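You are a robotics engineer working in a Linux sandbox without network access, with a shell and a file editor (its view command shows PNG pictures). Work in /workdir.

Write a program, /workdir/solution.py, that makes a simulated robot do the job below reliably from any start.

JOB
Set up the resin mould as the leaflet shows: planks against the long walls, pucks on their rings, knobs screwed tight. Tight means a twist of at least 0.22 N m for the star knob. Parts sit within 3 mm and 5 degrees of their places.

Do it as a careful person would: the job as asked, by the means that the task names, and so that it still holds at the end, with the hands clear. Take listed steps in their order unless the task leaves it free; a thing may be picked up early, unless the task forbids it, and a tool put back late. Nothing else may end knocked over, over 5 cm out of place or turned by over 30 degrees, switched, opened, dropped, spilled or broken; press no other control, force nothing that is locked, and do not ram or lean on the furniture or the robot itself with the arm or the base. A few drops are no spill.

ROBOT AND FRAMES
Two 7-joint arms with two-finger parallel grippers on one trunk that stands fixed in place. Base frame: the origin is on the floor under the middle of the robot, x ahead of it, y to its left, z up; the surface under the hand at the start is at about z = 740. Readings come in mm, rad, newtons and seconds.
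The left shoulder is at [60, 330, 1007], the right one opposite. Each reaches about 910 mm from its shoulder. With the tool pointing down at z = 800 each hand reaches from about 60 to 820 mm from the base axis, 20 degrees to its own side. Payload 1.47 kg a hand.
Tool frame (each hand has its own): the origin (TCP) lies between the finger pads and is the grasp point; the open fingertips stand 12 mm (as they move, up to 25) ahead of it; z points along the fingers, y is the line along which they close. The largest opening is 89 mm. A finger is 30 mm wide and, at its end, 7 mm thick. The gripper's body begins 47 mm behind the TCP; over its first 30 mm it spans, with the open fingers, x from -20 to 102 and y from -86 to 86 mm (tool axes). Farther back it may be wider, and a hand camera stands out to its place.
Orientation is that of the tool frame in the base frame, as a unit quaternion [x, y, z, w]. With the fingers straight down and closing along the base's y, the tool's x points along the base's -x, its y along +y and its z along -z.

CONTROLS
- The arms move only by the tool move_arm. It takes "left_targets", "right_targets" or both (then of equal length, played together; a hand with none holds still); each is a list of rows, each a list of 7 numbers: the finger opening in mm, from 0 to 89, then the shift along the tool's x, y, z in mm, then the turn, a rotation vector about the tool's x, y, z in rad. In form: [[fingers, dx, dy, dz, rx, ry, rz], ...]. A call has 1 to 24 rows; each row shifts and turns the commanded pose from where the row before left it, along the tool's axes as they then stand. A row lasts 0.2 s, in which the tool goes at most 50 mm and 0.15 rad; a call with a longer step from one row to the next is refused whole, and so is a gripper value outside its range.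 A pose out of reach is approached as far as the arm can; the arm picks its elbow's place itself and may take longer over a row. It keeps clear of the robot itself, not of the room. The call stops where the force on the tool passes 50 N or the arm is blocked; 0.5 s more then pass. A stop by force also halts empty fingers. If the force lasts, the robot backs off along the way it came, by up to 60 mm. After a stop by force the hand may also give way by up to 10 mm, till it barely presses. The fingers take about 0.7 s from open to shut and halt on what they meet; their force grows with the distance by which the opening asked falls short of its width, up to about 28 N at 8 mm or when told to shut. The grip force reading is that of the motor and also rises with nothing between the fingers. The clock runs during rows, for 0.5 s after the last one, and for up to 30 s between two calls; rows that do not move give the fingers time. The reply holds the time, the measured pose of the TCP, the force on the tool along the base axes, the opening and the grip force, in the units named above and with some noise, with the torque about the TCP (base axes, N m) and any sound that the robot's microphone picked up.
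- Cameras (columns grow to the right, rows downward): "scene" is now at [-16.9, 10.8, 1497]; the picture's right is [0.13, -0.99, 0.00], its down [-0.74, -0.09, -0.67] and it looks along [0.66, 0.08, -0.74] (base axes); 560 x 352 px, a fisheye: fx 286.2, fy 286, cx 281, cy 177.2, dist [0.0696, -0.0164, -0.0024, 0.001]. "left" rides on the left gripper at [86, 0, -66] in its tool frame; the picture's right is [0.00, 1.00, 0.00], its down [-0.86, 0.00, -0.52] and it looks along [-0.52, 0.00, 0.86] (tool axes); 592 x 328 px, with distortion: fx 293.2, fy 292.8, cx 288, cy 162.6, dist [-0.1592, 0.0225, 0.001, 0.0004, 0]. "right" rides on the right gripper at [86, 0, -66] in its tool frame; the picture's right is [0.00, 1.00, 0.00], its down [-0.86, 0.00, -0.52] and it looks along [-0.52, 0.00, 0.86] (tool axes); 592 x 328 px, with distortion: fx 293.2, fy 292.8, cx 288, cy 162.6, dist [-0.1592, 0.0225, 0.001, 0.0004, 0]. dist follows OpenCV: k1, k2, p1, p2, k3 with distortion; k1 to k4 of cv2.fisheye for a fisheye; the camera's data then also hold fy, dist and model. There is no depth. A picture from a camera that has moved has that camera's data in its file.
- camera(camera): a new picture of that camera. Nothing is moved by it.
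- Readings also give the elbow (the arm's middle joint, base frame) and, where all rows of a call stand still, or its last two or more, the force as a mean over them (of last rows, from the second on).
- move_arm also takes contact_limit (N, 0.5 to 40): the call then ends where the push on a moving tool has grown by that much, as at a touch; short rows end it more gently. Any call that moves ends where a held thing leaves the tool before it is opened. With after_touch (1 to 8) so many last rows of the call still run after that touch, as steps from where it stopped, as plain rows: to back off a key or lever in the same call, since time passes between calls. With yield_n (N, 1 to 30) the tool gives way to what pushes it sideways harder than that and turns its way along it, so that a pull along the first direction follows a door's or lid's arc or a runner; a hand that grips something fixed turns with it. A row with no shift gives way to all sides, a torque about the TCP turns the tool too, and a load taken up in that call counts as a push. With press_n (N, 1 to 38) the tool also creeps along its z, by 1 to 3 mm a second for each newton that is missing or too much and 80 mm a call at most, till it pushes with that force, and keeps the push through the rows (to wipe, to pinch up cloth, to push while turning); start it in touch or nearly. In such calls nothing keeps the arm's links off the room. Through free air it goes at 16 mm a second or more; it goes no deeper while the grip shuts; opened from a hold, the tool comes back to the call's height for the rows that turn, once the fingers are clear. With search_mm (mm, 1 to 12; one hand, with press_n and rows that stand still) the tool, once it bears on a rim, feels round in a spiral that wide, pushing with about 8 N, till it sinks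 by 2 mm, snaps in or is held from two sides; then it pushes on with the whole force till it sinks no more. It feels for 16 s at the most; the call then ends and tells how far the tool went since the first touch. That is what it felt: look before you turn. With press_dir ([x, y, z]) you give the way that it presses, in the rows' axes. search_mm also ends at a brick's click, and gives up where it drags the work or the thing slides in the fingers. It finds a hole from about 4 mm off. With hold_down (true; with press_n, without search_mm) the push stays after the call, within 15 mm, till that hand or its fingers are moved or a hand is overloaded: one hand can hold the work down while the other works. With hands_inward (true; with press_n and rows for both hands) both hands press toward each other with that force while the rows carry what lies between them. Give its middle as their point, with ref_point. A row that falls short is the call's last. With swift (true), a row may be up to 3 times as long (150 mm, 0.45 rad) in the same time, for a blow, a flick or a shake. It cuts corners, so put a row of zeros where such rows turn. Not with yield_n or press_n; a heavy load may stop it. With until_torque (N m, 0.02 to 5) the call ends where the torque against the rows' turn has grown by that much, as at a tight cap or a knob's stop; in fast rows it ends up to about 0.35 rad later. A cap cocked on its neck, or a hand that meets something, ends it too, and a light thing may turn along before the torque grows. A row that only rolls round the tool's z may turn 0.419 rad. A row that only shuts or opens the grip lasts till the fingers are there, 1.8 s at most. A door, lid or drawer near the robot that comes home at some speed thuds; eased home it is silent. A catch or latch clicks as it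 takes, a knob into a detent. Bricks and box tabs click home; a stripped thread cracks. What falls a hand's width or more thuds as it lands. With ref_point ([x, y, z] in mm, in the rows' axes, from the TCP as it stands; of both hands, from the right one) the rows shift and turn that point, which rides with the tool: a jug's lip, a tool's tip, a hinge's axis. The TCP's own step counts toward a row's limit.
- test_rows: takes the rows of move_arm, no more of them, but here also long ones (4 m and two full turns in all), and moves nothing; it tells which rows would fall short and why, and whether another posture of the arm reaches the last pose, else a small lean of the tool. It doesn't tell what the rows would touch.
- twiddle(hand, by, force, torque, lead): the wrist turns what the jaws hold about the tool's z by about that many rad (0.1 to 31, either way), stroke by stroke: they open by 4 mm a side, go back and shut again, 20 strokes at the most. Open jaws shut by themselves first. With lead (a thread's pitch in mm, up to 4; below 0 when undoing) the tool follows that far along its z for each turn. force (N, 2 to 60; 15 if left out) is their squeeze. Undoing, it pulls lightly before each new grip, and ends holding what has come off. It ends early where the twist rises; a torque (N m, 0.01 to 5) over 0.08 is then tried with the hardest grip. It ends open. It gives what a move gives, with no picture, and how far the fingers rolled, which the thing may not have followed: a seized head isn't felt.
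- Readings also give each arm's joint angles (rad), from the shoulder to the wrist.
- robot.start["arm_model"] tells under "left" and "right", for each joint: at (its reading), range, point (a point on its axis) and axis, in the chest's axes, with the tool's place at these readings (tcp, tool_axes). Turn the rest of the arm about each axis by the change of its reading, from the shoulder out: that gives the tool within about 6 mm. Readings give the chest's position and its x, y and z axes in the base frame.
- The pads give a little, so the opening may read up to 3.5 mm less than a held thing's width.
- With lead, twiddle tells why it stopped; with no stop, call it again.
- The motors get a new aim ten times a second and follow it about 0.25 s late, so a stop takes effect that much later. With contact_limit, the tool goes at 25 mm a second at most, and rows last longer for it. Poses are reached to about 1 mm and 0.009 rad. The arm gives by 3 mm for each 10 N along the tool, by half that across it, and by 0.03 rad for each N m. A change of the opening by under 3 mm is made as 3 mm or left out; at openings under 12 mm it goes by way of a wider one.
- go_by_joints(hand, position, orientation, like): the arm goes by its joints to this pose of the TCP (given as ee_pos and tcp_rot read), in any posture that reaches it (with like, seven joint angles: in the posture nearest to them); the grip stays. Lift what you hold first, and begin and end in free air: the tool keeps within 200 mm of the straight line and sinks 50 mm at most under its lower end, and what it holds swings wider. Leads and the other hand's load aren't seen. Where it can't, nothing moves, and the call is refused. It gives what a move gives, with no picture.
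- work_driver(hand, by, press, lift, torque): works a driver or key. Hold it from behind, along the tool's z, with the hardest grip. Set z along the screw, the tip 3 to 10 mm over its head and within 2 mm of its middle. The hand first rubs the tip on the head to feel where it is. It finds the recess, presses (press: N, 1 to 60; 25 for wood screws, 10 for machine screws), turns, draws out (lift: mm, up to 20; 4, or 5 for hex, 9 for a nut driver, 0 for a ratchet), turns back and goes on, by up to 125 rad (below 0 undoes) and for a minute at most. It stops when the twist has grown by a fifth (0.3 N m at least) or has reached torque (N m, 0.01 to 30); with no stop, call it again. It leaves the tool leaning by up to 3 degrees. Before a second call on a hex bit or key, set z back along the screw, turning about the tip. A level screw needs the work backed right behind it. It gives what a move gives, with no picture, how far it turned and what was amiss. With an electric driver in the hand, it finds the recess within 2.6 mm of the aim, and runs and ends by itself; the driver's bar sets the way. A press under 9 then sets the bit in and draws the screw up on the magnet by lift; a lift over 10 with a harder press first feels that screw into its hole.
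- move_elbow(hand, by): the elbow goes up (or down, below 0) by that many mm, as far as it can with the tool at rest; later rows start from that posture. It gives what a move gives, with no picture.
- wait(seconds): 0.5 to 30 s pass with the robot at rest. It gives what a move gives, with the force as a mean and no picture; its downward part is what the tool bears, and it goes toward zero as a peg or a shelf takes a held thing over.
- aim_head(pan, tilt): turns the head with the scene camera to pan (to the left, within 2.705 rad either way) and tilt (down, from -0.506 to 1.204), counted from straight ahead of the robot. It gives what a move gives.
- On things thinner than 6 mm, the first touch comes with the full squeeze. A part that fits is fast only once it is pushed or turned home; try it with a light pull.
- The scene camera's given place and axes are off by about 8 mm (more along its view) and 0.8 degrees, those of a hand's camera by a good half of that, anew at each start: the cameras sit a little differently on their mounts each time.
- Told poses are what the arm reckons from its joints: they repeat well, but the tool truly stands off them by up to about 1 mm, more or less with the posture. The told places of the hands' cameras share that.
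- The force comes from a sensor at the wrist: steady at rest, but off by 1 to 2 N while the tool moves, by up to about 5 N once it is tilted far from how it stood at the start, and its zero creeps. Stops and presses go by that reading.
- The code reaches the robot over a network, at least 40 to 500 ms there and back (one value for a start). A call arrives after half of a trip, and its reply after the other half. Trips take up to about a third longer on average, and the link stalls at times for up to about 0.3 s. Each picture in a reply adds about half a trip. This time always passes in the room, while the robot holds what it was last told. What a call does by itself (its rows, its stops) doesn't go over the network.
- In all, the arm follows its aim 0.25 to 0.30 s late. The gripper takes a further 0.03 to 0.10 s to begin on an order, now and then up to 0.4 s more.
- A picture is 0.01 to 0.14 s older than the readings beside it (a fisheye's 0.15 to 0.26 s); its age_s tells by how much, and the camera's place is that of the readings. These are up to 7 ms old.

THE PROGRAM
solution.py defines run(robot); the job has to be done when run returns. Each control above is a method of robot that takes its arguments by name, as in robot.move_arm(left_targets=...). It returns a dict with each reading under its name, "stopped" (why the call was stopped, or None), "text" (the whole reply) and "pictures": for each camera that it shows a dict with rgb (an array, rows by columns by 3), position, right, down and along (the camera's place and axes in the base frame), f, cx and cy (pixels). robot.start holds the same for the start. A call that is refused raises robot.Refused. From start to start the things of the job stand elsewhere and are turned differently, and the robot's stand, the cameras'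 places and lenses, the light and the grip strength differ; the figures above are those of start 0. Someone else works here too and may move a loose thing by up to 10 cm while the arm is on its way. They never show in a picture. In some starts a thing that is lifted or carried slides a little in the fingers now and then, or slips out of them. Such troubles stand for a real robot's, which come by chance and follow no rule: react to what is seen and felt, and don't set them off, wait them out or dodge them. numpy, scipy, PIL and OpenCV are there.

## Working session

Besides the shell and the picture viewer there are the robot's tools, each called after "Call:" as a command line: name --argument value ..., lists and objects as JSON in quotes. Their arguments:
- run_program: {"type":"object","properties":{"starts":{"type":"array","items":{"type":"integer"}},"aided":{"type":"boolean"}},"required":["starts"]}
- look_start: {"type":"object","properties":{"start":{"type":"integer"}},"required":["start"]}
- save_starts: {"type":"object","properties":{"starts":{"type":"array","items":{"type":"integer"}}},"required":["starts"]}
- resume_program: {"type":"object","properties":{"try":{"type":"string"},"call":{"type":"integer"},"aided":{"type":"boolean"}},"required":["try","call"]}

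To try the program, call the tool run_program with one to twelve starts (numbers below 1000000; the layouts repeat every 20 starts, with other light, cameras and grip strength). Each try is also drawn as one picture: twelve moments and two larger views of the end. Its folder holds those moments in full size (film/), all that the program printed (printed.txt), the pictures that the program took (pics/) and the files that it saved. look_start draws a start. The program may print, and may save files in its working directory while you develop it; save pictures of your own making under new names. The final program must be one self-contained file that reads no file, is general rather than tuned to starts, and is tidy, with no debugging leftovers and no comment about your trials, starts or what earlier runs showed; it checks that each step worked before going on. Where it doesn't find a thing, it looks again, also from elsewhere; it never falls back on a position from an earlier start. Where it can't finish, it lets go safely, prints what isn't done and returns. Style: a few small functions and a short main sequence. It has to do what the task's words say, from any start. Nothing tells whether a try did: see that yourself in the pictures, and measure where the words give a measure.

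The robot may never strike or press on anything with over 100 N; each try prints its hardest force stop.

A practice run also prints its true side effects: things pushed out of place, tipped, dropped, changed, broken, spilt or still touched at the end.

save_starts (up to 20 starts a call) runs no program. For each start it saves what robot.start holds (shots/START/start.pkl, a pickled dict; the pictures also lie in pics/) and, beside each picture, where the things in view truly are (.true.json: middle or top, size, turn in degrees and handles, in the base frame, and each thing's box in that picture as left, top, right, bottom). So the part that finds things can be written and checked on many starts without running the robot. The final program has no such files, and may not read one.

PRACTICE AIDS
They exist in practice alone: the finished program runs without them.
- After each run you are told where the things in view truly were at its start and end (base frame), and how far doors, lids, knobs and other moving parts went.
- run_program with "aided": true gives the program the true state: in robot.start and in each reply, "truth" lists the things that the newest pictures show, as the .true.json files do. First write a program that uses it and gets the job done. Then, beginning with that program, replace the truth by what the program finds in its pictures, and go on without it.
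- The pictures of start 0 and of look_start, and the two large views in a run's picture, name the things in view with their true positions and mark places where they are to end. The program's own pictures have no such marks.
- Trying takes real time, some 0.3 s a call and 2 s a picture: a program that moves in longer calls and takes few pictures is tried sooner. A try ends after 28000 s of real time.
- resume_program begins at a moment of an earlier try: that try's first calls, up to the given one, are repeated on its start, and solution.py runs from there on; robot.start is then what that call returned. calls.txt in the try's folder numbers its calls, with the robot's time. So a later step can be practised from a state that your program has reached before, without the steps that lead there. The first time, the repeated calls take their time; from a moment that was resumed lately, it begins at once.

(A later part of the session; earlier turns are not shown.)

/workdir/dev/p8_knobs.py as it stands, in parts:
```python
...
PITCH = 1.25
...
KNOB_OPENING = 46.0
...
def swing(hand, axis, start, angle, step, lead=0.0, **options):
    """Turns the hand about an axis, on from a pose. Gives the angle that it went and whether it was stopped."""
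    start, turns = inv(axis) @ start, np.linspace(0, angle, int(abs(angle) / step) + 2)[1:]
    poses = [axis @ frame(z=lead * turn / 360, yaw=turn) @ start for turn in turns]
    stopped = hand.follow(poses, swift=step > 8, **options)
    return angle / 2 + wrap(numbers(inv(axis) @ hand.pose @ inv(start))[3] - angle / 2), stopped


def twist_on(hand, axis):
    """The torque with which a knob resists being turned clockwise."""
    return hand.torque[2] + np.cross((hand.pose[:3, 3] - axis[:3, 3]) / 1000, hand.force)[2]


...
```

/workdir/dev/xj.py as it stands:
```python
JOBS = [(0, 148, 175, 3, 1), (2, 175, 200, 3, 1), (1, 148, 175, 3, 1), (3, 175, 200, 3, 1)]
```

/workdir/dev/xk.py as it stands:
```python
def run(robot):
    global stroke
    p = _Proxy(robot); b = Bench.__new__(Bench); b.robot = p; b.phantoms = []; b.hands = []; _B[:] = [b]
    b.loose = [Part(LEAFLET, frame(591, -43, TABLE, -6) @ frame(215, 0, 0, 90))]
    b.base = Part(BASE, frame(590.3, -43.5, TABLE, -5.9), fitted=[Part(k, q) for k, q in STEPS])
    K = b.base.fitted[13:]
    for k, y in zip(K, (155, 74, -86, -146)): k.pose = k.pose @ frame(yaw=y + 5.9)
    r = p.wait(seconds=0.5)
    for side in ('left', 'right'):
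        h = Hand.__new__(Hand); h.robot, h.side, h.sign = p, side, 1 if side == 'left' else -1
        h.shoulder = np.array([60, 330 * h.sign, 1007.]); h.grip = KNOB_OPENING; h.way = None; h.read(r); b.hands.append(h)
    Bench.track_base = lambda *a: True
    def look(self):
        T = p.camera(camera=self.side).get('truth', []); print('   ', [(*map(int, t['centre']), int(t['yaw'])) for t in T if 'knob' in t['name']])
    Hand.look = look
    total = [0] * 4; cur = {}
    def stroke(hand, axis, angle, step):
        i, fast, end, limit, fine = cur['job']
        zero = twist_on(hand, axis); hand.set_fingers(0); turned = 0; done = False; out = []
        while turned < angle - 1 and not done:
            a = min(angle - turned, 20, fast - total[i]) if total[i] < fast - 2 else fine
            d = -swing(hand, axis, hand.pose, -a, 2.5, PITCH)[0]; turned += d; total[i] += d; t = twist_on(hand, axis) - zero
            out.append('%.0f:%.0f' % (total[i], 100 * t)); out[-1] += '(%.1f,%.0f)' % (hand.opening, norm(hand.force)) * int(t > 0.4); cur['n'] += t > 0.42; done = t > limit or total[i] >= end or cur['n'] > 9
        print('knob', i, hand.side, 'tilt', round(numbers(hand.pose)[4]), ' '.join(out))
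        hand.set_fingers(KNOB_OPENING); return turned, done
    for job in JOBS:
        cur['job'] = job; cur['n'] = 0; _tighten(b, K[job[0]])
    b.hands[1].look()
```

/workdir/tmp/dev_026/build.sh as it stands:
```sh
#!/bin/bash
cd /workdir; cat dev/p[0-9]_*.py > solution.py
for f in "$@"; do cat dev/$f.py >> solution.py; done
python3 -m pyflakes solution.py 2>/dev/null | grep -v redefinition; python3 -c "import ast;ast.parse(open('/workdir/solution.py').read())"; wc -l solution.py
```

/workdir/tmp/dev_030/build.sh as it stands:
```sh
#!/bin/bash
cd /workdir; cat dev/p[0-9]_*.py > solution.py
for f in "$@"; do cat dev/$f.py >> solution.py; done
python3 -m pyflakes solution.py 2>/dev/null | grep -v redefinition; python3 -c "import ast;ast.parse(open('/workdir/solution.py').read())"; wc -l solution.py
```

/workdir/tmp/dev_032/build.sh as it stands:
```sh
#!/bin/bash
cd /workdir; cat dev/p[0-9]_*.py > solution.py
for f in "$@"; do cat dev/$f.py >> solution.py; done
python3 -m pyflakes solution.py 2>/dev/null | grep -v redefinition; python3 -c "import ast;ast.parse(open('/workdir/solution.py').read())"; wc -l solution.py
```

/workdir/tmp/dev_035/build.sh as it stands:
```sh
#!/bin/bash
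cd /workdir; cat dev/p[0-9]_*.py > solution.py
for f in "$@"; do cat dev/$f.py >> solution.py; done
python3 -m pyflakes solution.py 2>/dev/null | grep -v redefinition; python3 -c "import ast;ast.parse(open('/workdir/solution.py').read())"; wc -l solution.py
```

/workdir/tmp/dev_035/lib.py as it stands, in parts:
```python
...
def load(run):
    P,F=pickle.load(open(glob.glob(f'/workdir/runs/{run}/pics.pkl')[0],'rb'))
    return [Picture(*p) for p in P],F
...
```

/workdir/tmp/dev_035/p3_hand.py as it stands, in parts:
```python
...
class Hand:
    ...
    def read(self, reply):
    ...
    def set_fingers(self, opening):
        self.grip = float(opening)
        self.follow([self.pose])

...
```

Call:
resume_program --try "035_start313" --call 721 --aided true

```text
start 313: the program ran to its end; ended at 1378 s after 156 calls; force stops 0; side effects: none; picture: runs/043_start313/film.png
truly, at the start (base frame, mm): long mould wall middle [694.0, 158.0, 761.0], turned 2.0 degrees; short mould wall middle [643.0, -421.0, 761.0], turned 22.0 degrees; clamp bar middle [575.0, -255.0, 747.0], turned -5.0 degrees; long mould wall middle [571.0, 211.0, 761.0], turned 3.0 degrees; short mould wall middle [473.0, -524.0, 761.0], turned -59.0 degrees; clamp bar middle [622.0, -318.0, 747.0], turned 180.0 degrees; pale oak plank middle [604.0, 279.0, 750.0], turned -6.0 degrees; dark oak plank middle [583.0, 366.0, 750.0], turned 177.0 degrees; bow tie middle [367.0, -456.0, 748.0], turned 61.0 degrees; pressure puck middle [410.0, 155.0, 748.0], turned -54.0 degrees; pressure puck middle [422.0, -54.0, 748.0], turned -74.0 degrees; pressure puck middle [419.0, 36.0, 748.0], turned -141.0 degrees; pressure puck middle [370.0, -45.0, 748.0], turned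 0.0 degrees; star knob middle [407.0, -119.0, 750.0], turned -76.0 degrees; star knob middle [383.0, -181.0, 750.0], turned -65.0 degrees; star knob middle [402.0, -256.0, 750.0], turned -95.0 degrees
truly, at the end (base frame, mm): long mould wall middle [666.0, -52.0, 773.0], turned 84.0 degrees; short mould wall middle [605.0, 82.0, 773.0], turned -6.0 degrees; clamp bar middle [598.0, 25.0, 802.0], turned -6.0 degrees; long mould wall middle [515.0, -36.0, 773.0], turned -96.0 degrees; short mould wall middle [576.0, -169.0, 773.0], turned -6.0 degrees; clamp bar middle [584.0, -110.0, 802.0], turned 174.0 degrees; pale oak plank middle [547.0, -39.0, 768.0], turned -96.0 degrees; dark oak plank middle [634.0, -49.0, 768.0], turned 84.0 degrees; bow tie middle [592.0, -44.0, 778.0], turned 84.0 degrees; pressure puck middle [534.0, -105.0, 786.0], turned -109.0 degrees; pressure puck middle [648.0, 18.0, 786.0], turned -107.0 degrees; pressure puck middle [548.0, 30.0, 786.0], turned 50.0 degrees; star knob middle [702.0, 13.0, 819.0], turned -16.0 degrees; star knob middle [479.0, -100.0, 819.0], turned 34.0 degrees; star knob middle [494.0, 36.0, 819.0], turned 94.0 degrees; mould base middle [591.0, -43.0, 780.0], turned -96.0 degrees
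    [(687, -122, 819, 74), (700, 14, 819, 155), (478, -101, 820, -146), (491, 34, 820, -86)]
knob 0 right tilt -30 20:-0 40:-5 60:1 80:1 100:6 120:4 140:17
knob 0 right tilt -30 148:26 148:26 150:27 151:23 152:33 153:30 154:36 155:28 155:31 156:31 157:34 159:29 159:38 160:38 161:48(32.0,5) 162:47(32.0,4) 163:27 164:42(32.0,3) 165:49(32.0,4) 166:44(32.0,3) 167:46(32.0,3) 168:53(32.4,4) 169:33 170:42(32.4,3) 171:42(32.4,2) 172:57(32.4,2) 173:52(32.4,1) 174:59(32.4,1)
    [(687, -121, 819, 74), (701, 14, 819, -17), (478, -101, 820, -146), (492, 35, 820, -85)]
knob 2 right tilt 0 20:10 40:10 59:14 79:23 99:23 119:25 140:33 159:34 175:41(32.4,3) 176:37 177:26 178:39 179:46(32.4,5) 180:27 181:39 181:59(32.4,3) 182:86(32.4,8) 183:83(32.8,6) 184:82(33.1,6) 185:75(33.5,6) 186:81(33.5,5) 187:69(34.1,6) 188:77(34.5,5) 189:76(34.5,6)
    [(688, -122, 819, 74), (702, 13, 819, -16), (479, -100, 820, -146), (493, 36, 819, 94)]
knob 1 right tilt 1 20:1 40:2 60:2 80:2 100:-0 120:3 140:2 148:3 149:2 150:2 151:2 152:2 153:2 154:0 155:2 156:21 156:29 158:31 158:32 160:32 160:32 161:38 162:38 163:38 164:40 165:44(32.0,3) 166:38 167:46(32.0,3) 168:50(32.0,4) 169:51(32.0,4) 170:53(32.0,3) 171:55(32.0,4) 172:53(32.0,3) 173:59(32.0,3) 174:54(32.0,3) 175:53(32.4,4)
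    [(688, -122, 819, -100), (702, 13, 819, -16), (479, -100, 820, -146), (493, 36, 819, 94)]
knob 3 right tilt 0 20:17 40:16 60:21 80:22 99:23 119:24 139:19 159:40(32.0,3) 175:41(32.0,2) 176:25 177:43(32.0,4) 178:41(32.4,3) 179:30 180:32 181:41(32.4,4) 182:56(32.4,3) 182:75(32.4,3) 183:70(32.8,3) 184:73(33.1,4) 185:79(33.1,3) 186:76(33.5,2) 187:63(34.1,7) 188:75(34.1,6) 190:68(34.5,7)
    [(688, -122, 819, -100), (702, 13, 819, -16), (479, -100, 819, 34), (494, 36, 819, 94)]
```

```bash
cd /workdir; grep -E "SOUND|TROUBLE" runs/043_start313/log.txt
```

```text
(no output)
```

```bash
cd /workdir; cat > tmp/tw3.py <<'EOF'
import re,glob,pickle,numpy as np
for f in sorted(glob.glob('runs/034_*/truth.pkl'))[:5]:
    T=pickle.load(open(f,'rb')); log=open(f.replace('truth.pkl','log.txt')).read()
    last=[t for t in T[-1][1] if 'wall' in t['name']]; c=np.mean([t['centre'][:2] for t in last],0)
    H={}
    for i,(n,L) in enumerate(T):
        for t in L:
            d=np.array(t['centre'][:2])-c
            if t['centre'][2]>795 and ('knob' in t['name'] or 'bar' in t['name']):
                k=(t['name'][:4],int(d[0]<0) if 'knob' in t['name'] else 0,int(d[1]+d[0]*.1<0)); v=(int(t['centre'][2]),int(t['yaw']) if 'knob' in t['name'] else t['tilt'],t['foot_top_z'])
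                h=H.setdefault(k,[])
                if not h or h[-1][1][0]!=v[0] or abs(h[-1][1][1]-v[1])>3 or h[-1][1][2]!=v[2]: h.append((n,v))
    print(f)
    for k in sorted(H): print('  ',k,' '.join(f'{n}:{v[0]}/{v[1]}/{int(v[2][0])}-{int(v[2][1])}' for n,v in H[k]))
    for m in re.finditer(r'STEP (\d+) star knob(.*?)(?=STEP)',log,re.S): print('     step',m[1],sum(map(int,re.findall(r'turned (-?\d+) of',m[2]))),end='')
    print()
EOF
python3 tmp/tw3.py
```

```text
runs/034_start180/truth.pkl
   ('clam', 0, 0) 72:841/0/834-848 73:802/0/794-809 83:802/0/795-809 102:802/0/794-809
   ('clam', 0, 1) 77:844/1/836-851 78:802/0/795-809 83:802/0/794-809
   ('star', 0, 0) 82:863/-85/852-873 83:819/94/809-830 102:819/-55/808-829
   ('star', 0, 1) 87:862/-165/851-873 88:819/15/809-830 103:819/-142/808-829
   ('star', 1, 0) 92:859/75/848-870 93:820/-105/809-830 104:819/74/809-830
     step 14 1980     step 15 1980     step 16 1980     step 17 1981
runs/034_start182/truth.pkl
   ('clam', 0, 0) 82:844/1/836-851 83:802/0/795-809 112:802/0/794-809
   ('clam', 0, 1) 87:844/0/836-851 88:802/0/795-809 113:802/0/794-809
   ('star', 0, 0) 92:862/154/852-873 93:819/43/809-830 112:819/172/808-829 114:819/176/808-829
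   ('star', 0, 1) 97:861/-166/851-872 98:819/95/809-830 113:819/-146/808-829
   ('star', 1, 0) 102:861/-86/851-872 103:820/94/809-830 114:819/-105/809-830
   ('star', 1, 1) 111:820/-86/809-830 115:819/93/809-830
     step 14 1980     step 15 1980     step 16 1980     step 17 1981
runs/034_start183/truth.pkl
   ('clam', 0, 0) 76:846/0/839-853 77:802/0/794-809
   ('clam', 0, 1) 81:845/0/838-853 82:802/0/795-809 114:802/0/794-809
   ('star', 0, 0) 86:862/34/851-872 87:819/-146/809-830 114:819/56/808-829
   ('star', 0, 1) 92:819/15/809-830 115:819/-148/808-829
   ('star', 1, 0) 104:862/153/851-872 105:820/-26/809-830 116:819/154/809-830
   ('star', 1, 1) 109:861/-46/851-872 110:820/134/809-830 117:819/-41/809-830
     step 14 1981     step 15 1979     step 16 0     step 16 1981     step 17 1980
runs/034_start184/truth.pkl
   ('clam', 0, 0) 77:843/1/836-851 78:802/0/794-809
   ('clam', 0, 1) 82:844/0/836-851 83:802/0/795-809 88:802/0/794-809
   ('star', 0, 0) 87:862/-145/851-872 88:819/36/809-830 107:819/-118/808-829
   ('star', 0, 1) 92:862/-164/851-873 93:819/16/809-830 108:819/-143/808-829
   ('star', 1, 0) 97:860/-44/850-871 98:820/136/809-830 109:819/-44/809-830
   ('star', 1, 1) 102:860/-85/849-871 103:820/96/809-830 110:819/-84/809-830
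     step 14 1981     step 15 1979     step 16 1980     step 17 1981
runs/034_start185/truth.pkl
   ('clam', 0, 0) 72:844/0/837-851 73:802/0/795-809 102:802/0/794-809
   ('clam', 0, 1) 77:844/0/837-852 78:802/0/795-809 102:802/0/794-809
   ('star', 0, 0) 82:863/94/852-874 83:819/-86/809-830 102:819/115/808-829
   ('star', 0, 1) 87:862/-45/851-873 88:819/134/809-830 103:819/-25/808-829
   ('star', 1, 0) 92:862/-106/852-873 93:820/74/809-830 104:819/-95/809-830
   ('star', 1, 1) 99:820/-166/809-830 105:819/14/809-830
     step 14 1980     step 15 1980     step 16 1978     step 17 1981
```

```bash
cd /workdir; python3 - <<'EOF'
s=open('dev/xk.py').read()
s=s.replace("        zero = twist_on(hand, axis); hand.set_fingers(0);","""        if end < 0:
            for _ in range(-end // 180):
                swing(hand, axis, hand.pose, -180, 22); hand.set_fingers(0); total[i] -= swing(hand, axis, hand.pose, 180, 20, PITCH)[0]; hand.set_fingers(KNOB_OPENING)
            return 0, True
        zero = twist_on(hand, axis); hand.set_fingers(0);""")
s=s.replace("cur['n'] > 9","cur['n'] > 12").replace("min(angle - turned, 20, fast - total[i])","min(angle - turned, 40, fast - total[i])")
s=s.replace("(*map(int, t['centre']), int(t['yaw']))","(*map(int, t['centre']), int(t['foot_top_z'][0]), int(t['yaw']))")
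s=s.replace("    for job in JOBS:","    global screw; sc = screw; screw = lambda way, angle, *a: sc(way, 900, *a)\n    for job in JOBS:")
open('dev/xk.py','w').write(s)
EOF
echo "JOBS = [(2, 0, -360, 3, 1), (0, 160, 300, 0.5, 5), (2, 160, 230, 0.62, 5), (0, 0, 300, 0.5, 1)]" > dev/xj.py; dev/build.sh dbg xk xj
```

```text
1696 solution.py
```

Call:
resume_program --try "035_start313" --call 721 --aided true

```text
start 313: the program ran to its end; ended at 1327 s after 80 calls; force stops 0; side effects: none; picture: runs/044_start313/film.png
truly, at the start (base frame, mm): long mould wall middle [694.0, 158.0, 761.0], turned 2.0 degrees; short mould wall middle [643.0, -421.0, 761.0], turned 22.0 degrees; clamp bar middle [575.0, -255.0, 747.0], turned -5.0 degrees; long mould wall middle [571.0, 211.0, 761.0], turned 3.0 degrees; short mould wall middle [473.0, -524.0, 761.0], turned -59.0 degrees; clamp bar middle [622.0, -318.0, 747.0], turned 180.0 degrees; pale oak plank middle [604.0, 279.0, 750.0], turned -6.0 degrees; dark oak plank middle [583.0, 366.0, 750.0], turned 177.0 degrees; bow tie middle [367.0, -456.0, 748.0], turned 61.0 degrees; pressure puck middle [410.0, 155.0, 748.0], turned -54.0 degrees; pressure puck middle [422.0, -54.0, 748.0], turned -74.0 degrees; pressure puck middle [419.0, 36.0, 748.0], turned -141.0 degrees; pressure puck middle [370.0, -45.0, 748.0], turned 0.0 degrees; star knob middle [407.0, -119.0, 750.0], turned -76.0 degrees; star knob middle [383.0, -181.0, 750.0], turned -65.0 degrees; star knob middle [402.0, -256.0, 750.0], turned -95.0 degrees
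truly, at the end (base frame, mm): long mould wall middle [666.0, -51.0, 773.0], turned 84.0 degrees; short mould wall middle [604.0, 82.0, 773.0], turned -6.0 degrees; clamp bar middle [597.0, 25.0, 802.0], turned -6.0 degrees; long mould wall middle [514.0, -35.0, 773.0], turned -96.0 degrees; short mould wall middle [576.0, -169.0, 773.0], turned -6.0 degrees; clamp bar middle [584.0, -110.0, 802.0], turned 174.0 degrees; pale oak plank middle [547.0, -39.0, 768.0], turned -96.0 degrees; dark oak plank middle [634.0, -49.0, 768.0], turned 84.0 degrees; bow tie middle [591.0, -43.0, 778.0], turned 84.0 degrees; pressure puck middle [534.0, -105.0, 786.0], turned -109.0 degrees; star knob middle [687.0, -121.0, 819.0], turned 74.0 degrees; star knob middle [701.0, 14.0, 819.0], turned -80.0 degrees; star knob middle [479.0, -100.0, 820.0], turned -146.0 degrees; star knob middle [493.0, 36.0, 820.0], turned -171.0 degrees; mould base middle [590.0, -43.0, 780.0], turned -96.0 degrees; mould leaflet middle [881.0, -127.0, 873.0], turned -95.0 degrees
    [(687, -122, 819, 809, 74), (700, 14, 819, 809, 155), (478, -101, 820, 809, -146), (491, 34, 820, 809, -86)]
    [(687, -121, 819, 809, 74), (701, 14, 819, 809, 154), (478, -100, 820, 809, -146), (492, 35, 821, 811, -86)]
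knob 0 right tilt -30 40:1 80:8 120:9 140:2
knob 0 right tilt -30 160:0 165:1 170:1 175:0 180:3 185:4 190:5 195:5 200:8 205:11 210:15 215:26 220:27 225:35 230:35 234:38 239:50(32.0,3)
    [(687, -121, 819, 809, 74), (701, 14, 818, 808, -83), (479, -100, 820, 809, -146), (492, 36, 821, 811, -86)]
knob 2 right tilt 0 -321:13 -282:11 -242:20 -202:24 -162:25 -122:33 -111:35
knob 2 right tilt 0 -72:39 -32:33 8:44(32.4,3) 47:49(32.4,2) 87:65(32.8,3)
    [(687, -121, 819, 809, 74), (701, 14, 819, 808, -80), (479, -100, 820, 809, -146), (493, 35, 820, 809, -171)]
knob 0 right tilt -30 240:65(32.8,2)
    [(687, -121, 819, 809, 74), (701, 14, 819, 808, -80), (479, -100, 820, 809, -146), (493, 36, 820, 809, -171)]
```

```bash
cd /workdir && cat dev/p8*.py && cat dev/p9*.py && cat dev/build.sh
```

```text
# ---------------------------------------------------------------- screwing

PITCH = 1.25
RUN_DOWN = 5.5 * 360        # the turn that leaves a knob just clear of its bar
TIGHT = 0.35                # N m
KNOB_OPENING = 46.0


def free_arc(hand, axis, grasp, obstacles):
    """Between which turns about a knob's axis the hand can hold it."""
    def free(yaw):
        at = axis @ frame(yaw=yaw) @ grasp
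        return hand.slack(at) > 6 and abs(hand.twist(at)) < 140 and gap(at @ hand_boxes(KNOB_OPENING), obstacles) > 2

    ends = [next((yaw for yaw in range(0, 240, 5) if not free(side * yaw)), 240) - 5 for side in (-1, 1)]
    return -ends[0], ends[1]


def swing(hand, axis, start, angle, step, lead=0.0, **options):
    """Turns the hand about an axis, on from a pose. Gives the angle that it went and whether it was stopped."""
    start, turns = inv(axis) @ start, np.linspace(0, angle, int(abs(angle) / step) + 2)[1:]
    poses = [axis @ frame(z=lead * turn / 360, yaw=turn) @ start for turn in turns]
    stopped = hand.follow(poses, swift=step > 8, **options)
    return angle / 2 + wrap(numbers(inv(axis) @ hand.pose @ inv(start))[3] - angle / 2), stopped


def twist_on(hand, axis):
    """The torque with which a knob resists being turned clockwise."""
    return hand.torque[2] + np.cross((hand.pose[:3, 3] - axis[:3, 3]) / 1000, hand.force)[2]


def stroke(hand, axis, angle, step):
    """Grips a knob and turns it clockwise by up to an angle. Gives the angle that it went and whether it is tight."""
    zero = twist_on(hand, axis)
    hand.set_fingers(0)
    if not -5 < hand.opening - width(KNOB) < 6:
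        raise Trouble("the fingers missed the star knob")
    turned, stopped = swing(hand, axis, hand.pose, -angle, step, PITCH, until_torque=0.2)
    for _ in range(15 if stopped else 0):
        turned += swing(hand, axis, hand.pose, -1.2, 2)[0]
        if twist_on(hand, axis) - zero > TIGHT or -turned > angle:
            break
    tight = twist_on(hand, axis) - zero > TIGHT
    hand.set_fingers(KNOB_OPENING)
    return -turned, tight


def screw(way, angle, step, obstacles):
    """Turns the knob between the open fingers stroke by stroke, by an angle or till it is tight, which it tells."""
    hand, axis = way.hand, way.goal
    arcs = [(free_arc(hand, axis, grasp, obstacles), grasp) for _, grasp in grasps(KNOB)]
    (low, high), way.grasp = max(arcs, key=lambda arc: arc[0][1] - arc[0][0])
    if high - low < 65:
        raise Trouble("the hand has no room to turn the star knob")
    yaw, tight = 0.0, False
    hand.move(axis @ way.grasp, step=5)
    while angle > 3 and not tight:
        start = yaw + 60 * ((min(high, max(low + angle, yaw) + 59) - yaw) // 60)
        swing(hand, axis, way.goal @ way.grasp, start - yaw, 22)
        centre_on(hand, axis @ frame(yaw=start) @ way.grasp, 2.5)
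        turned, tight = stroke(hand, axis, min(start - low, angle), step)
        yaw, angle = start - turned, angle - max(turned, 10)
        way.goal = axis @ frame(yaw=yaw)
    return tight


def run_down(bench, way):
    """Screws a knob that the hand has set on its stud down to just over the bar."""
    hand = way.hand
    hand.move(raised(way.goal, 2) @ way.grasp, step=2, contact_limit=3)
    hand.way = None
    hand.set_fingers(KNOB_OPENING)
    screw(way, RUN_DOWN, 20, bench.obstacles(but=way.part))


def tighten(bench, knob):
    """Gives a knob on its stud two thirds of a turn at most, and tells whether it is tight."""
    pose, obstacles = bench.base.pose @ knob.pose, bench.obstacles(but=knob)
    way = plan(bench.hands, Part(KNOB, pose), [(0, pose @ frame(yaw=yaw)) for yaw in range(0, 60, 6)], obstacles)
    if not way:
        raise Trouble("a star knob is out of reach")
    hand, turn = way.hand, frame(yaw=60 * round(numbers(inv(pose) @ way.goal)[3] / 60))
    bench.park(bench.other(hand))
    hand.grip = KNOB_OPENING
    bench.travel(hand, hover(pose @ turn, way.grasp))
    if not bench.track_base(hand.look()):
        raise Trouble("the base is not where it was")
    way.goal = bench.base.pose @ knob.pose @ turn
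    if hand.move(way.goal @ way.grasp, step=5, contact_limit=4):
        raise Trouble("the fingers met something on their way to the star knob")
    tight = screw(way, 240, 2.5, obstacles)
    knob.pose = inv(bench.base.pose) @ way.goal
    hand.move(hover(way.goal, way.grasp), step=20)
    return tight


# ---------------------------------------------------------------- the job

TRIES = 12
FINGER_ROOM = {DARK_PLANK: 24, PALE_PLANK: 18}      # between a plank and its wall as it goes in
STEPS = ([(LONG_WALL, frame(76, 0, 12, 90)), (LONG_WALL, frame(-76, 0, 12, -90)),
          (SHORT_WALL, frame(0, 126, 12)), (SHORT_WALL, frame(0, -126, 12)),
          (DARK_PLANK, frame(44, 0, 18, 90)), (PALE_PLANK, frame(-44, 0, 18, -90)), (BOW_TIE, frame(0, 0, 30))]
         + [(PUCK, frame(x, y, 38)) for x in (50, -50) for y in (68, -68)]
         + [(BAR, frame(0, y, 55)) for y in (68, -68)] + [(KNOB, frame(x, y, 69)) for x, y in STUDS])


def goals_for(kind, pose):
    """The poses in which a part may be let go, with costs: a plank leaves room for a finger, a long wall may lean."""
    if kind in PLANKS:
        return [(0, pose @ frame(0, FINGER_ROOM[kind]))]
    if kind is LONG_WALL:
        return [(0, pose)] + [(0.75 * lean, leaned(pose, -lean, 3)) for lean in (4, 8)]
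    return [(0, pose @ frame(yaw=yaw)) for yaw in ((0, 20, 40) if kind is KNOB else (0,))]


def choose_part(bench, kind, goals):
    """The handiest part of a kind; one that lies astray in the mould comes first."""
    def effort(part):
        way = plan(bench.hands, part, goals, bench.obstacles(but=part))
        return not part.is_raised(), part.score < 0.55, way.cost if way else 1000 + norm(part.pose[:2, 3])

    bench.overview()
    bench.survey()
    if not any(part.upright is kind for part in bench.loose):
        bench.loose.append(Part(kind, frame(450, 0, TABLE)))
        search(bench, bench.loose[-1])
    return min((part for part in bench.loose if part.upright is kind), key=effort)


def fetch(bench, kind, goals):
    """Takes up a part in a grasp that reaches a goal, after freeing it, setting it upright or nearer if need be."""
    part = choose_part(bench, kind, goals)
    for _ in range(8):
        way = approach(bench, part, goals)
        if not way.opening:
            drag(bench, way)
            continue
        pick_up(bench, way)
        if not way.final:
            set_down(bench, way)
        elif part.kind is not kind:
            (stand_up if kind in WALLS else roll_upright)(bench, way)
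        else:
            return way
    raise Trouble(f"the {kind.name} can't be taken as its place needs it")


def do_step(bench, kind, place):
    way = fetch(bench, kind, goals_for(kind, bench.base.pose @ place))
    carry(bench, way, hover(way.goal, way.grasp))
    goal = inv(bench.base.pose) @ way.goal
    if not bench.track_base(measure_grasp(way)):
        raise Trouble("the base is not where it was")
    way.goal = bench.base.pose @ goal
    fit_in(way)
    if kind is KNOB:
        with suppress(Trouble):     # the check below tells if it is on its stud, and tightening makes up the turns
            run_down(bench, way)
        place = inv(bench.base.pose) @ way.goal
    let_go(way)
    if kind in PLANKS:
        push_to_wall(bench, way.hand, way.goal, way.goal @ frame(0, -FINGER_ROOM[kind]))
    check(bench, way.hand, way.part, place)
    bench.phantoms.clear()


def tighten_all(bench):
    """Tightens the knobs in turn, so that the bars come down evenly."""
    loose = [part for part in bench.base.fitted if part.kind is KNOB]
    for _ in range(14):
        loose = [knob for knob in loose if not persist(bench, tighten, knob)]
    if loose:
        raise Trouble(f"{len(loose)} of the star knobs don't get tight")


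def free_hands(bench):
    """Lifts both hands clear, sets down what they still hold, and gives the parts that they have lost."""
    lost = []
    for hand in sorted(bench.hands, key=lambda hand: bool(hand.way)):
        way, hand.way = hand.way, None
        hand.read(bench.robot.wait(seconds=1))
        if way and hand.opening < 5:
            lost.append(way.part)
            back = (way.start @ way.grasp - hand.pose)[:2, 3]       # the hand goes on a little before it stops
            x, y, _, yaw, _, _ = numbers(frame(*unit(back) * min(norm(back), 80)) @ hand.pose @ inv(way.grasp))
            way.part.pose, way = frame(x, y, TABLE + bench.base.covers((x, y)) * BASE.height, yaw), None
        if not way and hand.opening > hand.grip + 3:
            hand.set_fingers(min(hand.opening + 7, 89))
        hand.way = way
        hand.move(raised(hand.pose, max(0, TABLE + CARRY + 40 - hand.pose[2, 3])), step=20)
        if way:
            put_aside(bench, way)
    return lost


def recover(bench):
    """Gets the hands free, and finds the base and any lost part again."""
    lost = free_hands(bench)
    bench.overview()
    if bench.base:
        bench.track_base(bench.scene, range(-80, 81, 40))
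    for part in lost:
        search(bench, part)


def persist(bench, action, *arguments):
    """Tries a step till it works."""
    for attempt in range(TRIES):
        try:
            if attempt:
                recover(bench)
            return action(bench, *arguments)
        except (Trouble, bench.robot.Refused):
            if attempt == TRIES - 1:
                raise


def run(robot):
    bench = Bench(robot)
    try:
        persist(bench, Bench.get_ready)
        for kind, place in STEPS:
            persist(bench, do_step, kind, place)
        for wall in bench.base.fitted[:2]:
            persist(bench, right_wall, wall)
        tighten_all(bench)
    except (Trouble, robot.Refused) as trouble:
        left = [kind.name for kind, _ in STEPS[len(bench.base.fitted) if bench.base else 0:]]
        print(f"Stopped: {trouble}. Not done: {', '.join(left + ['tightening the star knobs'])}.")
    with suppress(Trouble, robot.Refused):
        free_hands(bench)
        bench.overview()
#!/bin/bash
cd /workdir; cat dev/p[0-9]_*.py > solution.py
for f in "$@"; do cat dev/$f.py >> solution.py; done
python3 -m pyflakes solution.py 2>/dev/null | grep -v redefinition; python3 -c "import ast;ast.parse(open('/workdir/solution.py').read())"; wc -l solution.py
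```

```bash
cd /workdir && cat dev/dbg.py; echo ------; cat dev/xtight.py; echo -----; cat dev/xk.py; echo ----; cat dev/x313.py
```

```text
# ---- development logging
import pickle, traceback
np.set_printoptions(suppress=True, precision=1, linewidth=200, floatmode='maxprec')
_log = open('log.txt', 'w'); _truth = []; _seen = []; _pics = []; _fits = []; _B = []; _calls = [0]
def log(*a):
    _log.write(' '.join(str(x) for x in a) + '\n'); _log.flush()
def _rel(p):
    return numbers(inv(_B[0].base.pose) @ p) if _B and _B[0].base else numbers(p)
_binit = Bench.__init__
def _bi(self, robot): _binit(self, robot); _B[:] = [self]
Bench.__init__ = _bi
_follow = Hand.follow
def _f(self, poses, **o):
    r = _follow(self, poses, **o); a, b = _rel(poses[-1]), _rel(self.pose); e = b - a; e[3] = wrap(e[3])
    log(' ', _calls[0], self.side[0], len(poses), a, 'err', e, 'F', self.force, 'T', (self.torque * 100).round(), 'w', self.opening, (r or '')[:25], self.joints if not o and norm(e[:3]) > 4 else '')
    return r
Hand.follow = _f
_pinit = Picture.__init__
def _pi(self, data, pose, hand=None, opening=0.0):
    _pinit(self, data, pose, hand, opening); self.n = len(_pics); _pics.append([data, pose, hand, opening])
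Picture.__init__ = _pi
_align = align
def align(pictures, part, spread, boxes=(), mount=np.zeros(6)):
    r = _align(pictures, part, spread, boxes, mount)
    if not _quiet: log('   align', pictures[-1].n, part.kind.name, numbers(inv(part.pose) @ r[0]), round(r[1], 2), numbers(r[2]) if mount.any() else '')
    _fits.append((pictures[-1].n, part.kind.name, part.pose, r[0], spread, list(boxes), r[1], [(p.kind.name, p.pose) for p in part.fitted]))
    return r
_choose = choose_way
def choose_way(bench, part, goals):
    w = _choose(bench, part, goals)
    log('  way', w.hand.side, 'cost %.1f' % w.cost, 'grasp', numbers(w.grasp), 'goal', _rel(w.goal), 'slack %.0f %.0f' % (w.hand.slack(w.start @ w.grasp), w.hand.slack(w.goal @ w.grasp)), w.opening, w.final)
    return w
_step = do_step
def do_step(bench, kind, place, *a):
    log('STEP', len(bench.base.fitted) + 1, kind.name, numbers(place)[:2], 'call', _calls[0], 'base', numbers(bench.base.pose)[[0, 1, 3]])
    _save(bench, len(bench.base.fitted) + 1)
    return _step(bench, kind, place, *a)
_tighten = tighten
def _save(bench, key):
    _states[key] = (_calls[0], bench.table, bench.base.pose, bench.head_shift, [(h.given_mount, h.mount, h.grip, h.shoulder) for h in bench.hands],
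        [(p.kind.name, p.pose) for p in bench.loose], [(p.kind.name, p.pose) for p in bench.base.fitted])
def tighten(bench, knob):
    n = max(list(_states) + [17]) + 1
    log('STEP', n, 'tighten', numbers(knob.pose)[[0, 1, 3]], 'call', _calls[0], 'base', numbers(bench.base.pose)[[0, 1, 3]]); _save(bench, n)
    return _tighten(bench, knob)
_tinit = Trouble.__init__
def _ti(self, *a): _tinit(self, *a); log('TROUBLE', a[0]); print(len(_B[0].base.fitted) + 1 if _B and _B[0].base else 0, a[0])
Trouble.__init__ = _ti
_refine = refine
def refine(pictures, part, boxes, aslant=False):
    global _quiet
    _quiet = True; r = _refine(pictures, part, boxes, aslant); _quiet = False
    log('   refine', pictures[-1].n, r.kind.name, _rel(r.pose)[:6 if aslant else 4], "moved", numbers(inv(part.pose) @ r.pose)[[0, 1, 3]], round(r.score, 2)); return r
_sits = sits
def sits(bench, picture, part, place):
    r = _sits(bench, picture, part, place); log('check', part.kind.name, numbers(inv(bench.base.pose @ place) @ part.pose), round(_fits[-1][6], 2)); return r
_stroke = stroke
def stroke(hand, axis, angle, step):
    r = _stroke(hand, axis, angle, step); log('turned', round(r[0]), 'of', round(angle), r[1]); return r
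_track = Bench.track_base
def _tb(self, picture, *a):
    global _quiet
    before = self.base.pose; _quiet = True; n = len(_fits); r = _track(self, picture, *a); _quiet = False
    log('   base', picture.n, numbers(inv(before) @ self.base.pose)[[0, 1, 3]], round(_fits[n][6], 2), round(max(f[6] for f in _fits[n:]), 2), r); del _fits[n + 1:]; return r
Bench.track_base = _tb
for _n in ('drag', 'stand_up', 'roll_upright', 'put_aside', 'recover', 'search', 'right_wall'):
    def _w(*a, _f=globals()[_n], _n=_n):
        log('DO', _n); return _f(*a)
    globals()[_n] = _w
_quiet = False
EXPERIMENT = None; _states = {}; _RESUME = None
def _restore(self, robot):
    n, table, base, shift, hands, loose, placed = _RESUME
    by = {k.name: k for k in list(HOLDS) + [LEAFLET]}
    self.phantoms = []; self.misses = 0; self.scene = None; self.robot, self.table, self.base, self.head_shift = robot, table, Part(BASE, base), shift
    self.loose, self.base.fitted = [[Part(by[k], p) for k, p in l] for l in (loose, placed)]
    self.hands = []; r = robot.wait(seconds=0.5); _calls[0] = n + 1
    for side, (a, b, c, d) in zip(('left', 'right'), hands):
        h = Hand.__new__(Hand); h.robot, h.side, h.sign, h.given_mount, h.mount, h.grip, h.shoulder = robot, side, 1 if side == 'left' else -1, a, b, c, d
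        h.way = None; h.read(r); self.hands.append(h)
    _B[:] = [self]; del STEPS[:len(placed)]
class _Proxy:
    def __init__(s, r): s._r = r; s.start = r.start; s.Refused = r.Refused; s.last = r.start
    def __getattr__(s, k):
        f = getattr(s._r, k)
        def g(**kw):
            _calls[0] += 1
            try: r = f(**kw)
            except s.Refused as e: log('TROUBLE refused', k, e); print('refused', e); raise
            if 'time_s' in r: s.last = r
            if 'sound' in r or 'heard' in r.get('text', ''): log('   SOUND', r.get('sound'), [l for l in r['text'].split('\n') if 'sound' in l or 'heard' in l])
            if k == 'camera' and r.get('truth') and _B and _B[0].base:
                _truth.append((len(_pics), r['truth']))
                for t in r['truth']:
                    if kw['camera'] == 'scene' and not any(u['name'] == t['name'] and norm(np.subtract(u['centre'], t['centre'])) < 4 and abs(u['tilt'] - t['tilt']) < 4 for u in _seen):
                        if _seen and len(_truth) > 1 and not any(u['name'] == t['name'] for u in _seen) + 0: pass
                        log('TRUE', t['name'], t['centre'], t['yaw'], 'tilt', t['tilt'], 'rel', _rel(frame(*t['centre']))[:3].round()) if len(_truth) > 13 else 0
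                        _seen.append(t)
            return r
        return g
_run = run
def run(robot):
    p = _Proxy(robot)
    if _RESUME: Bench.__init__ = _restore; Bench.get_ready = lambda s: None
    try:
        _run(p)
        if EXPERIMENT: EXPERIMENT(_B[0])
    except Exception as e:
        log(traceback.format_exc()); print('EXC', repr(e))
    finally:
        print('calls', _calls[0], 'time', p.last.get('time_s'))
        pickle.dump((_pics, _fits), open('pics.pkl', 'wb')); pickle.dump(_states, open('states.pkl', 'wb')); pickle.dump(_truth, open('truth.pkl', 'wb'))
------


def EXPERIMENT(bench):
    """Re-grips each knob and logs twist against angle."""
    global stroke
    def stroke(hand, axis, angle, step):
        zero = twist_on(hand, axis); hand.set_fingers(0); out = []; total = 0
        for _ in range(25):
            total += swing(hand, axis, hand.pose, -1.2, 2)[0]; out.append((round(float(-total), 1), round(float(twist_on(hand, axis) - zero), 2)))
            if out[-1][1] > 0.3: break
        hand.set_fingers(KNOB_OPENING); log('RETEST', out); return -total, True
    for knob in [p for p in bench.base.fitted if p.kind is KNOB]:
        _tighten(bench, knob)
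    free_hands(bench); bench.overview()
-----


def run(robot):
    global stroke
    p = _Proxy(robot); b = Bench.__new__(Bench); b.robot = p; b.phantoms = []; b.hands = []; _B[:] = [b]
    b.loose = [Part(LEAFLET, frame(591, -43, TABLE, -6) @ frame(215, 0, 0, 90))]
    b.base = Part(BASE, frame(590.3, -43.5, TABLE, -5.9), fitted=[Part(k, q) for k, q in STEPS])
    K = b.base.fitted[13:]
    for k, y in zip(K, (155, 74, -86, -146)): k.pose = k.pose @ frame(yaw=y + 5.9)
    r = p.wait(seconds=0.5)
    for side in ('left', 'right'):
        h = Hand.__new__(Hand); h.robot, h.side, h.sign = p, side, 1 if side == 'left' else -1
        h.shoulder = np.array([60, 330 * h.sign, 1007.]); h.grip = KNOB_OPENING; h.way = None; h.read(r); b.hands.append(h)
    Bench.track_base = lambda *a: True
    def look(self):
        T = p.camera(camera=self.side).get('truth', []); print('   ', [(*map(int, t['centre']), int(t['foot_top_z'][0]), int(t['yaw'])) for t in T if 'knob' in t['name']])
    Hand.look = look
    total = [0] * 4; cur = {}
    def stroke(hand, axis, angle, step):
        i, fast, end, limit, fine = cur['job']
        if end < 0:
            for _ in range(-end // 180):
                swing(hand, axis, hand.pose, -180, 22); hand.set_fingers(0); total[i] -= swing(hand, axis, hand.pose, 180, 20, PITCH)[0]; hand.set_fingers(KNOB_OPENING)
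            return 0, True
        zero = twist_on(hand, axis); hand.set_fingers(0); turned = 0; done = False; out = []
        while turned < angle - 1 and not done:
            a = min(angle - turned, 40, fast - total[i]) if total[i] < fast - 2 else fine
            d = -swing(hand, axis, hand.pose, -a, 2.5, PITCH)[0]; turned += d; total[i] += d; t = twist_on(hand, axis) - zero
            out.append('%.0f:%.0f' % (total[i], 100 * t)); out[-1] += '(%.1f,%.0f)' % (hand.opening, norm(hand.force)) * int(t > 0.4); cur['n'] += t > 0.42; done = t > limit or total[i] >= end or cur['n'] > 12
        print('knob', i, hand.side, 'tilt', round(numbers(hand.pose)[4]), ' '.join(out))
        hand.set_fingers(KNOB_OPENING); return turned, done
    global screw; sc = screw; screw = lambda way, angle, *a: sc(way, 900, *a)
    for job in JOBS:
        cur['job'] = job; cur['n'] = 0; _tighten(b, K[job[0]])
    b.hands[1].look()
----


def run(robot):
    p = _Proxy(robot); b = Bench.__new__(Bench); b.robot = p; b.loose = []; b.phantoms = []; b.hands = []; _B[:] = [b]
    b.base = Part(BASE, frame(591, -43, TABLE, -6), fitted=[Part(k, q) for k, q in STEPS])
    r = p.wait(seconds=0.5)
    for side in ('left', 'right'):
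        h = Hand.__new__(Hand); h.robot, h.side, h.sign = p, side, 1 if side == 'left' else -1
        h.shoulder = np.array([60, 330 * h.sign, 1007.]); h.grip = KNOB_OPENING; h.way = None; h.read(r); b.hands.append(h)
    hand, knob = b.hands[1], b.base.fitted[13]
    T = p.camera(camera='right').get('truth', [])
    log([(t['name'], t['centre'], t['yaw']) for t in T if 'knob' in t['name']], hand.joints, numbers(hand.pose), r['right_elbow'])
    grasp = list(grasps(KNOB))[2][1]
    way = Plan(0, hand, knob, grasp, 46, None, raised(hand.pose, -42) @ inv(grasp)); log(numbers(way.goal))
    way.goal = frame(*numbers(way.goal)[:4]); log(numbers(b.base.pose @ knob.pose))
    f = Hand.follow
    def g(self, poses, **o):
        s = f(self, poses, **o); log('      joints', (self.joints * 100).round(), 'slack', round(self.slack(self.pose)), 'twist', round(self.twist(self.pose)), p.last['right_elbow'], [l for l in p.last['text'].split('\n') if ':' not in l[:25]][1:]); return s
    Hand.follow = g
    obstacles = b.obstacles(but=knob)
    hand.move(way.goal @ way.grasp, step=5, contact_limit=4)
    log([free_arc(hand, way.goal, gr, obstacles) for _, gr in grasps(KNOB)])
    global TILTS, swing; TILTS = 0, 10, 20; sw = swing
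    swing = lambda *a, **o: (sw(*a, **o)[0], 'until_torque' in o)
    screw(way, 240, 2.5, obstacles)
    hand.move(hover(way.goal, way.grasp), step=20)
    T = p.camera(camera='right').get('truth', [])
    log([(t['name'], t['centre'], t['yaw']) for t in T if 'knob' in t['name']])
```

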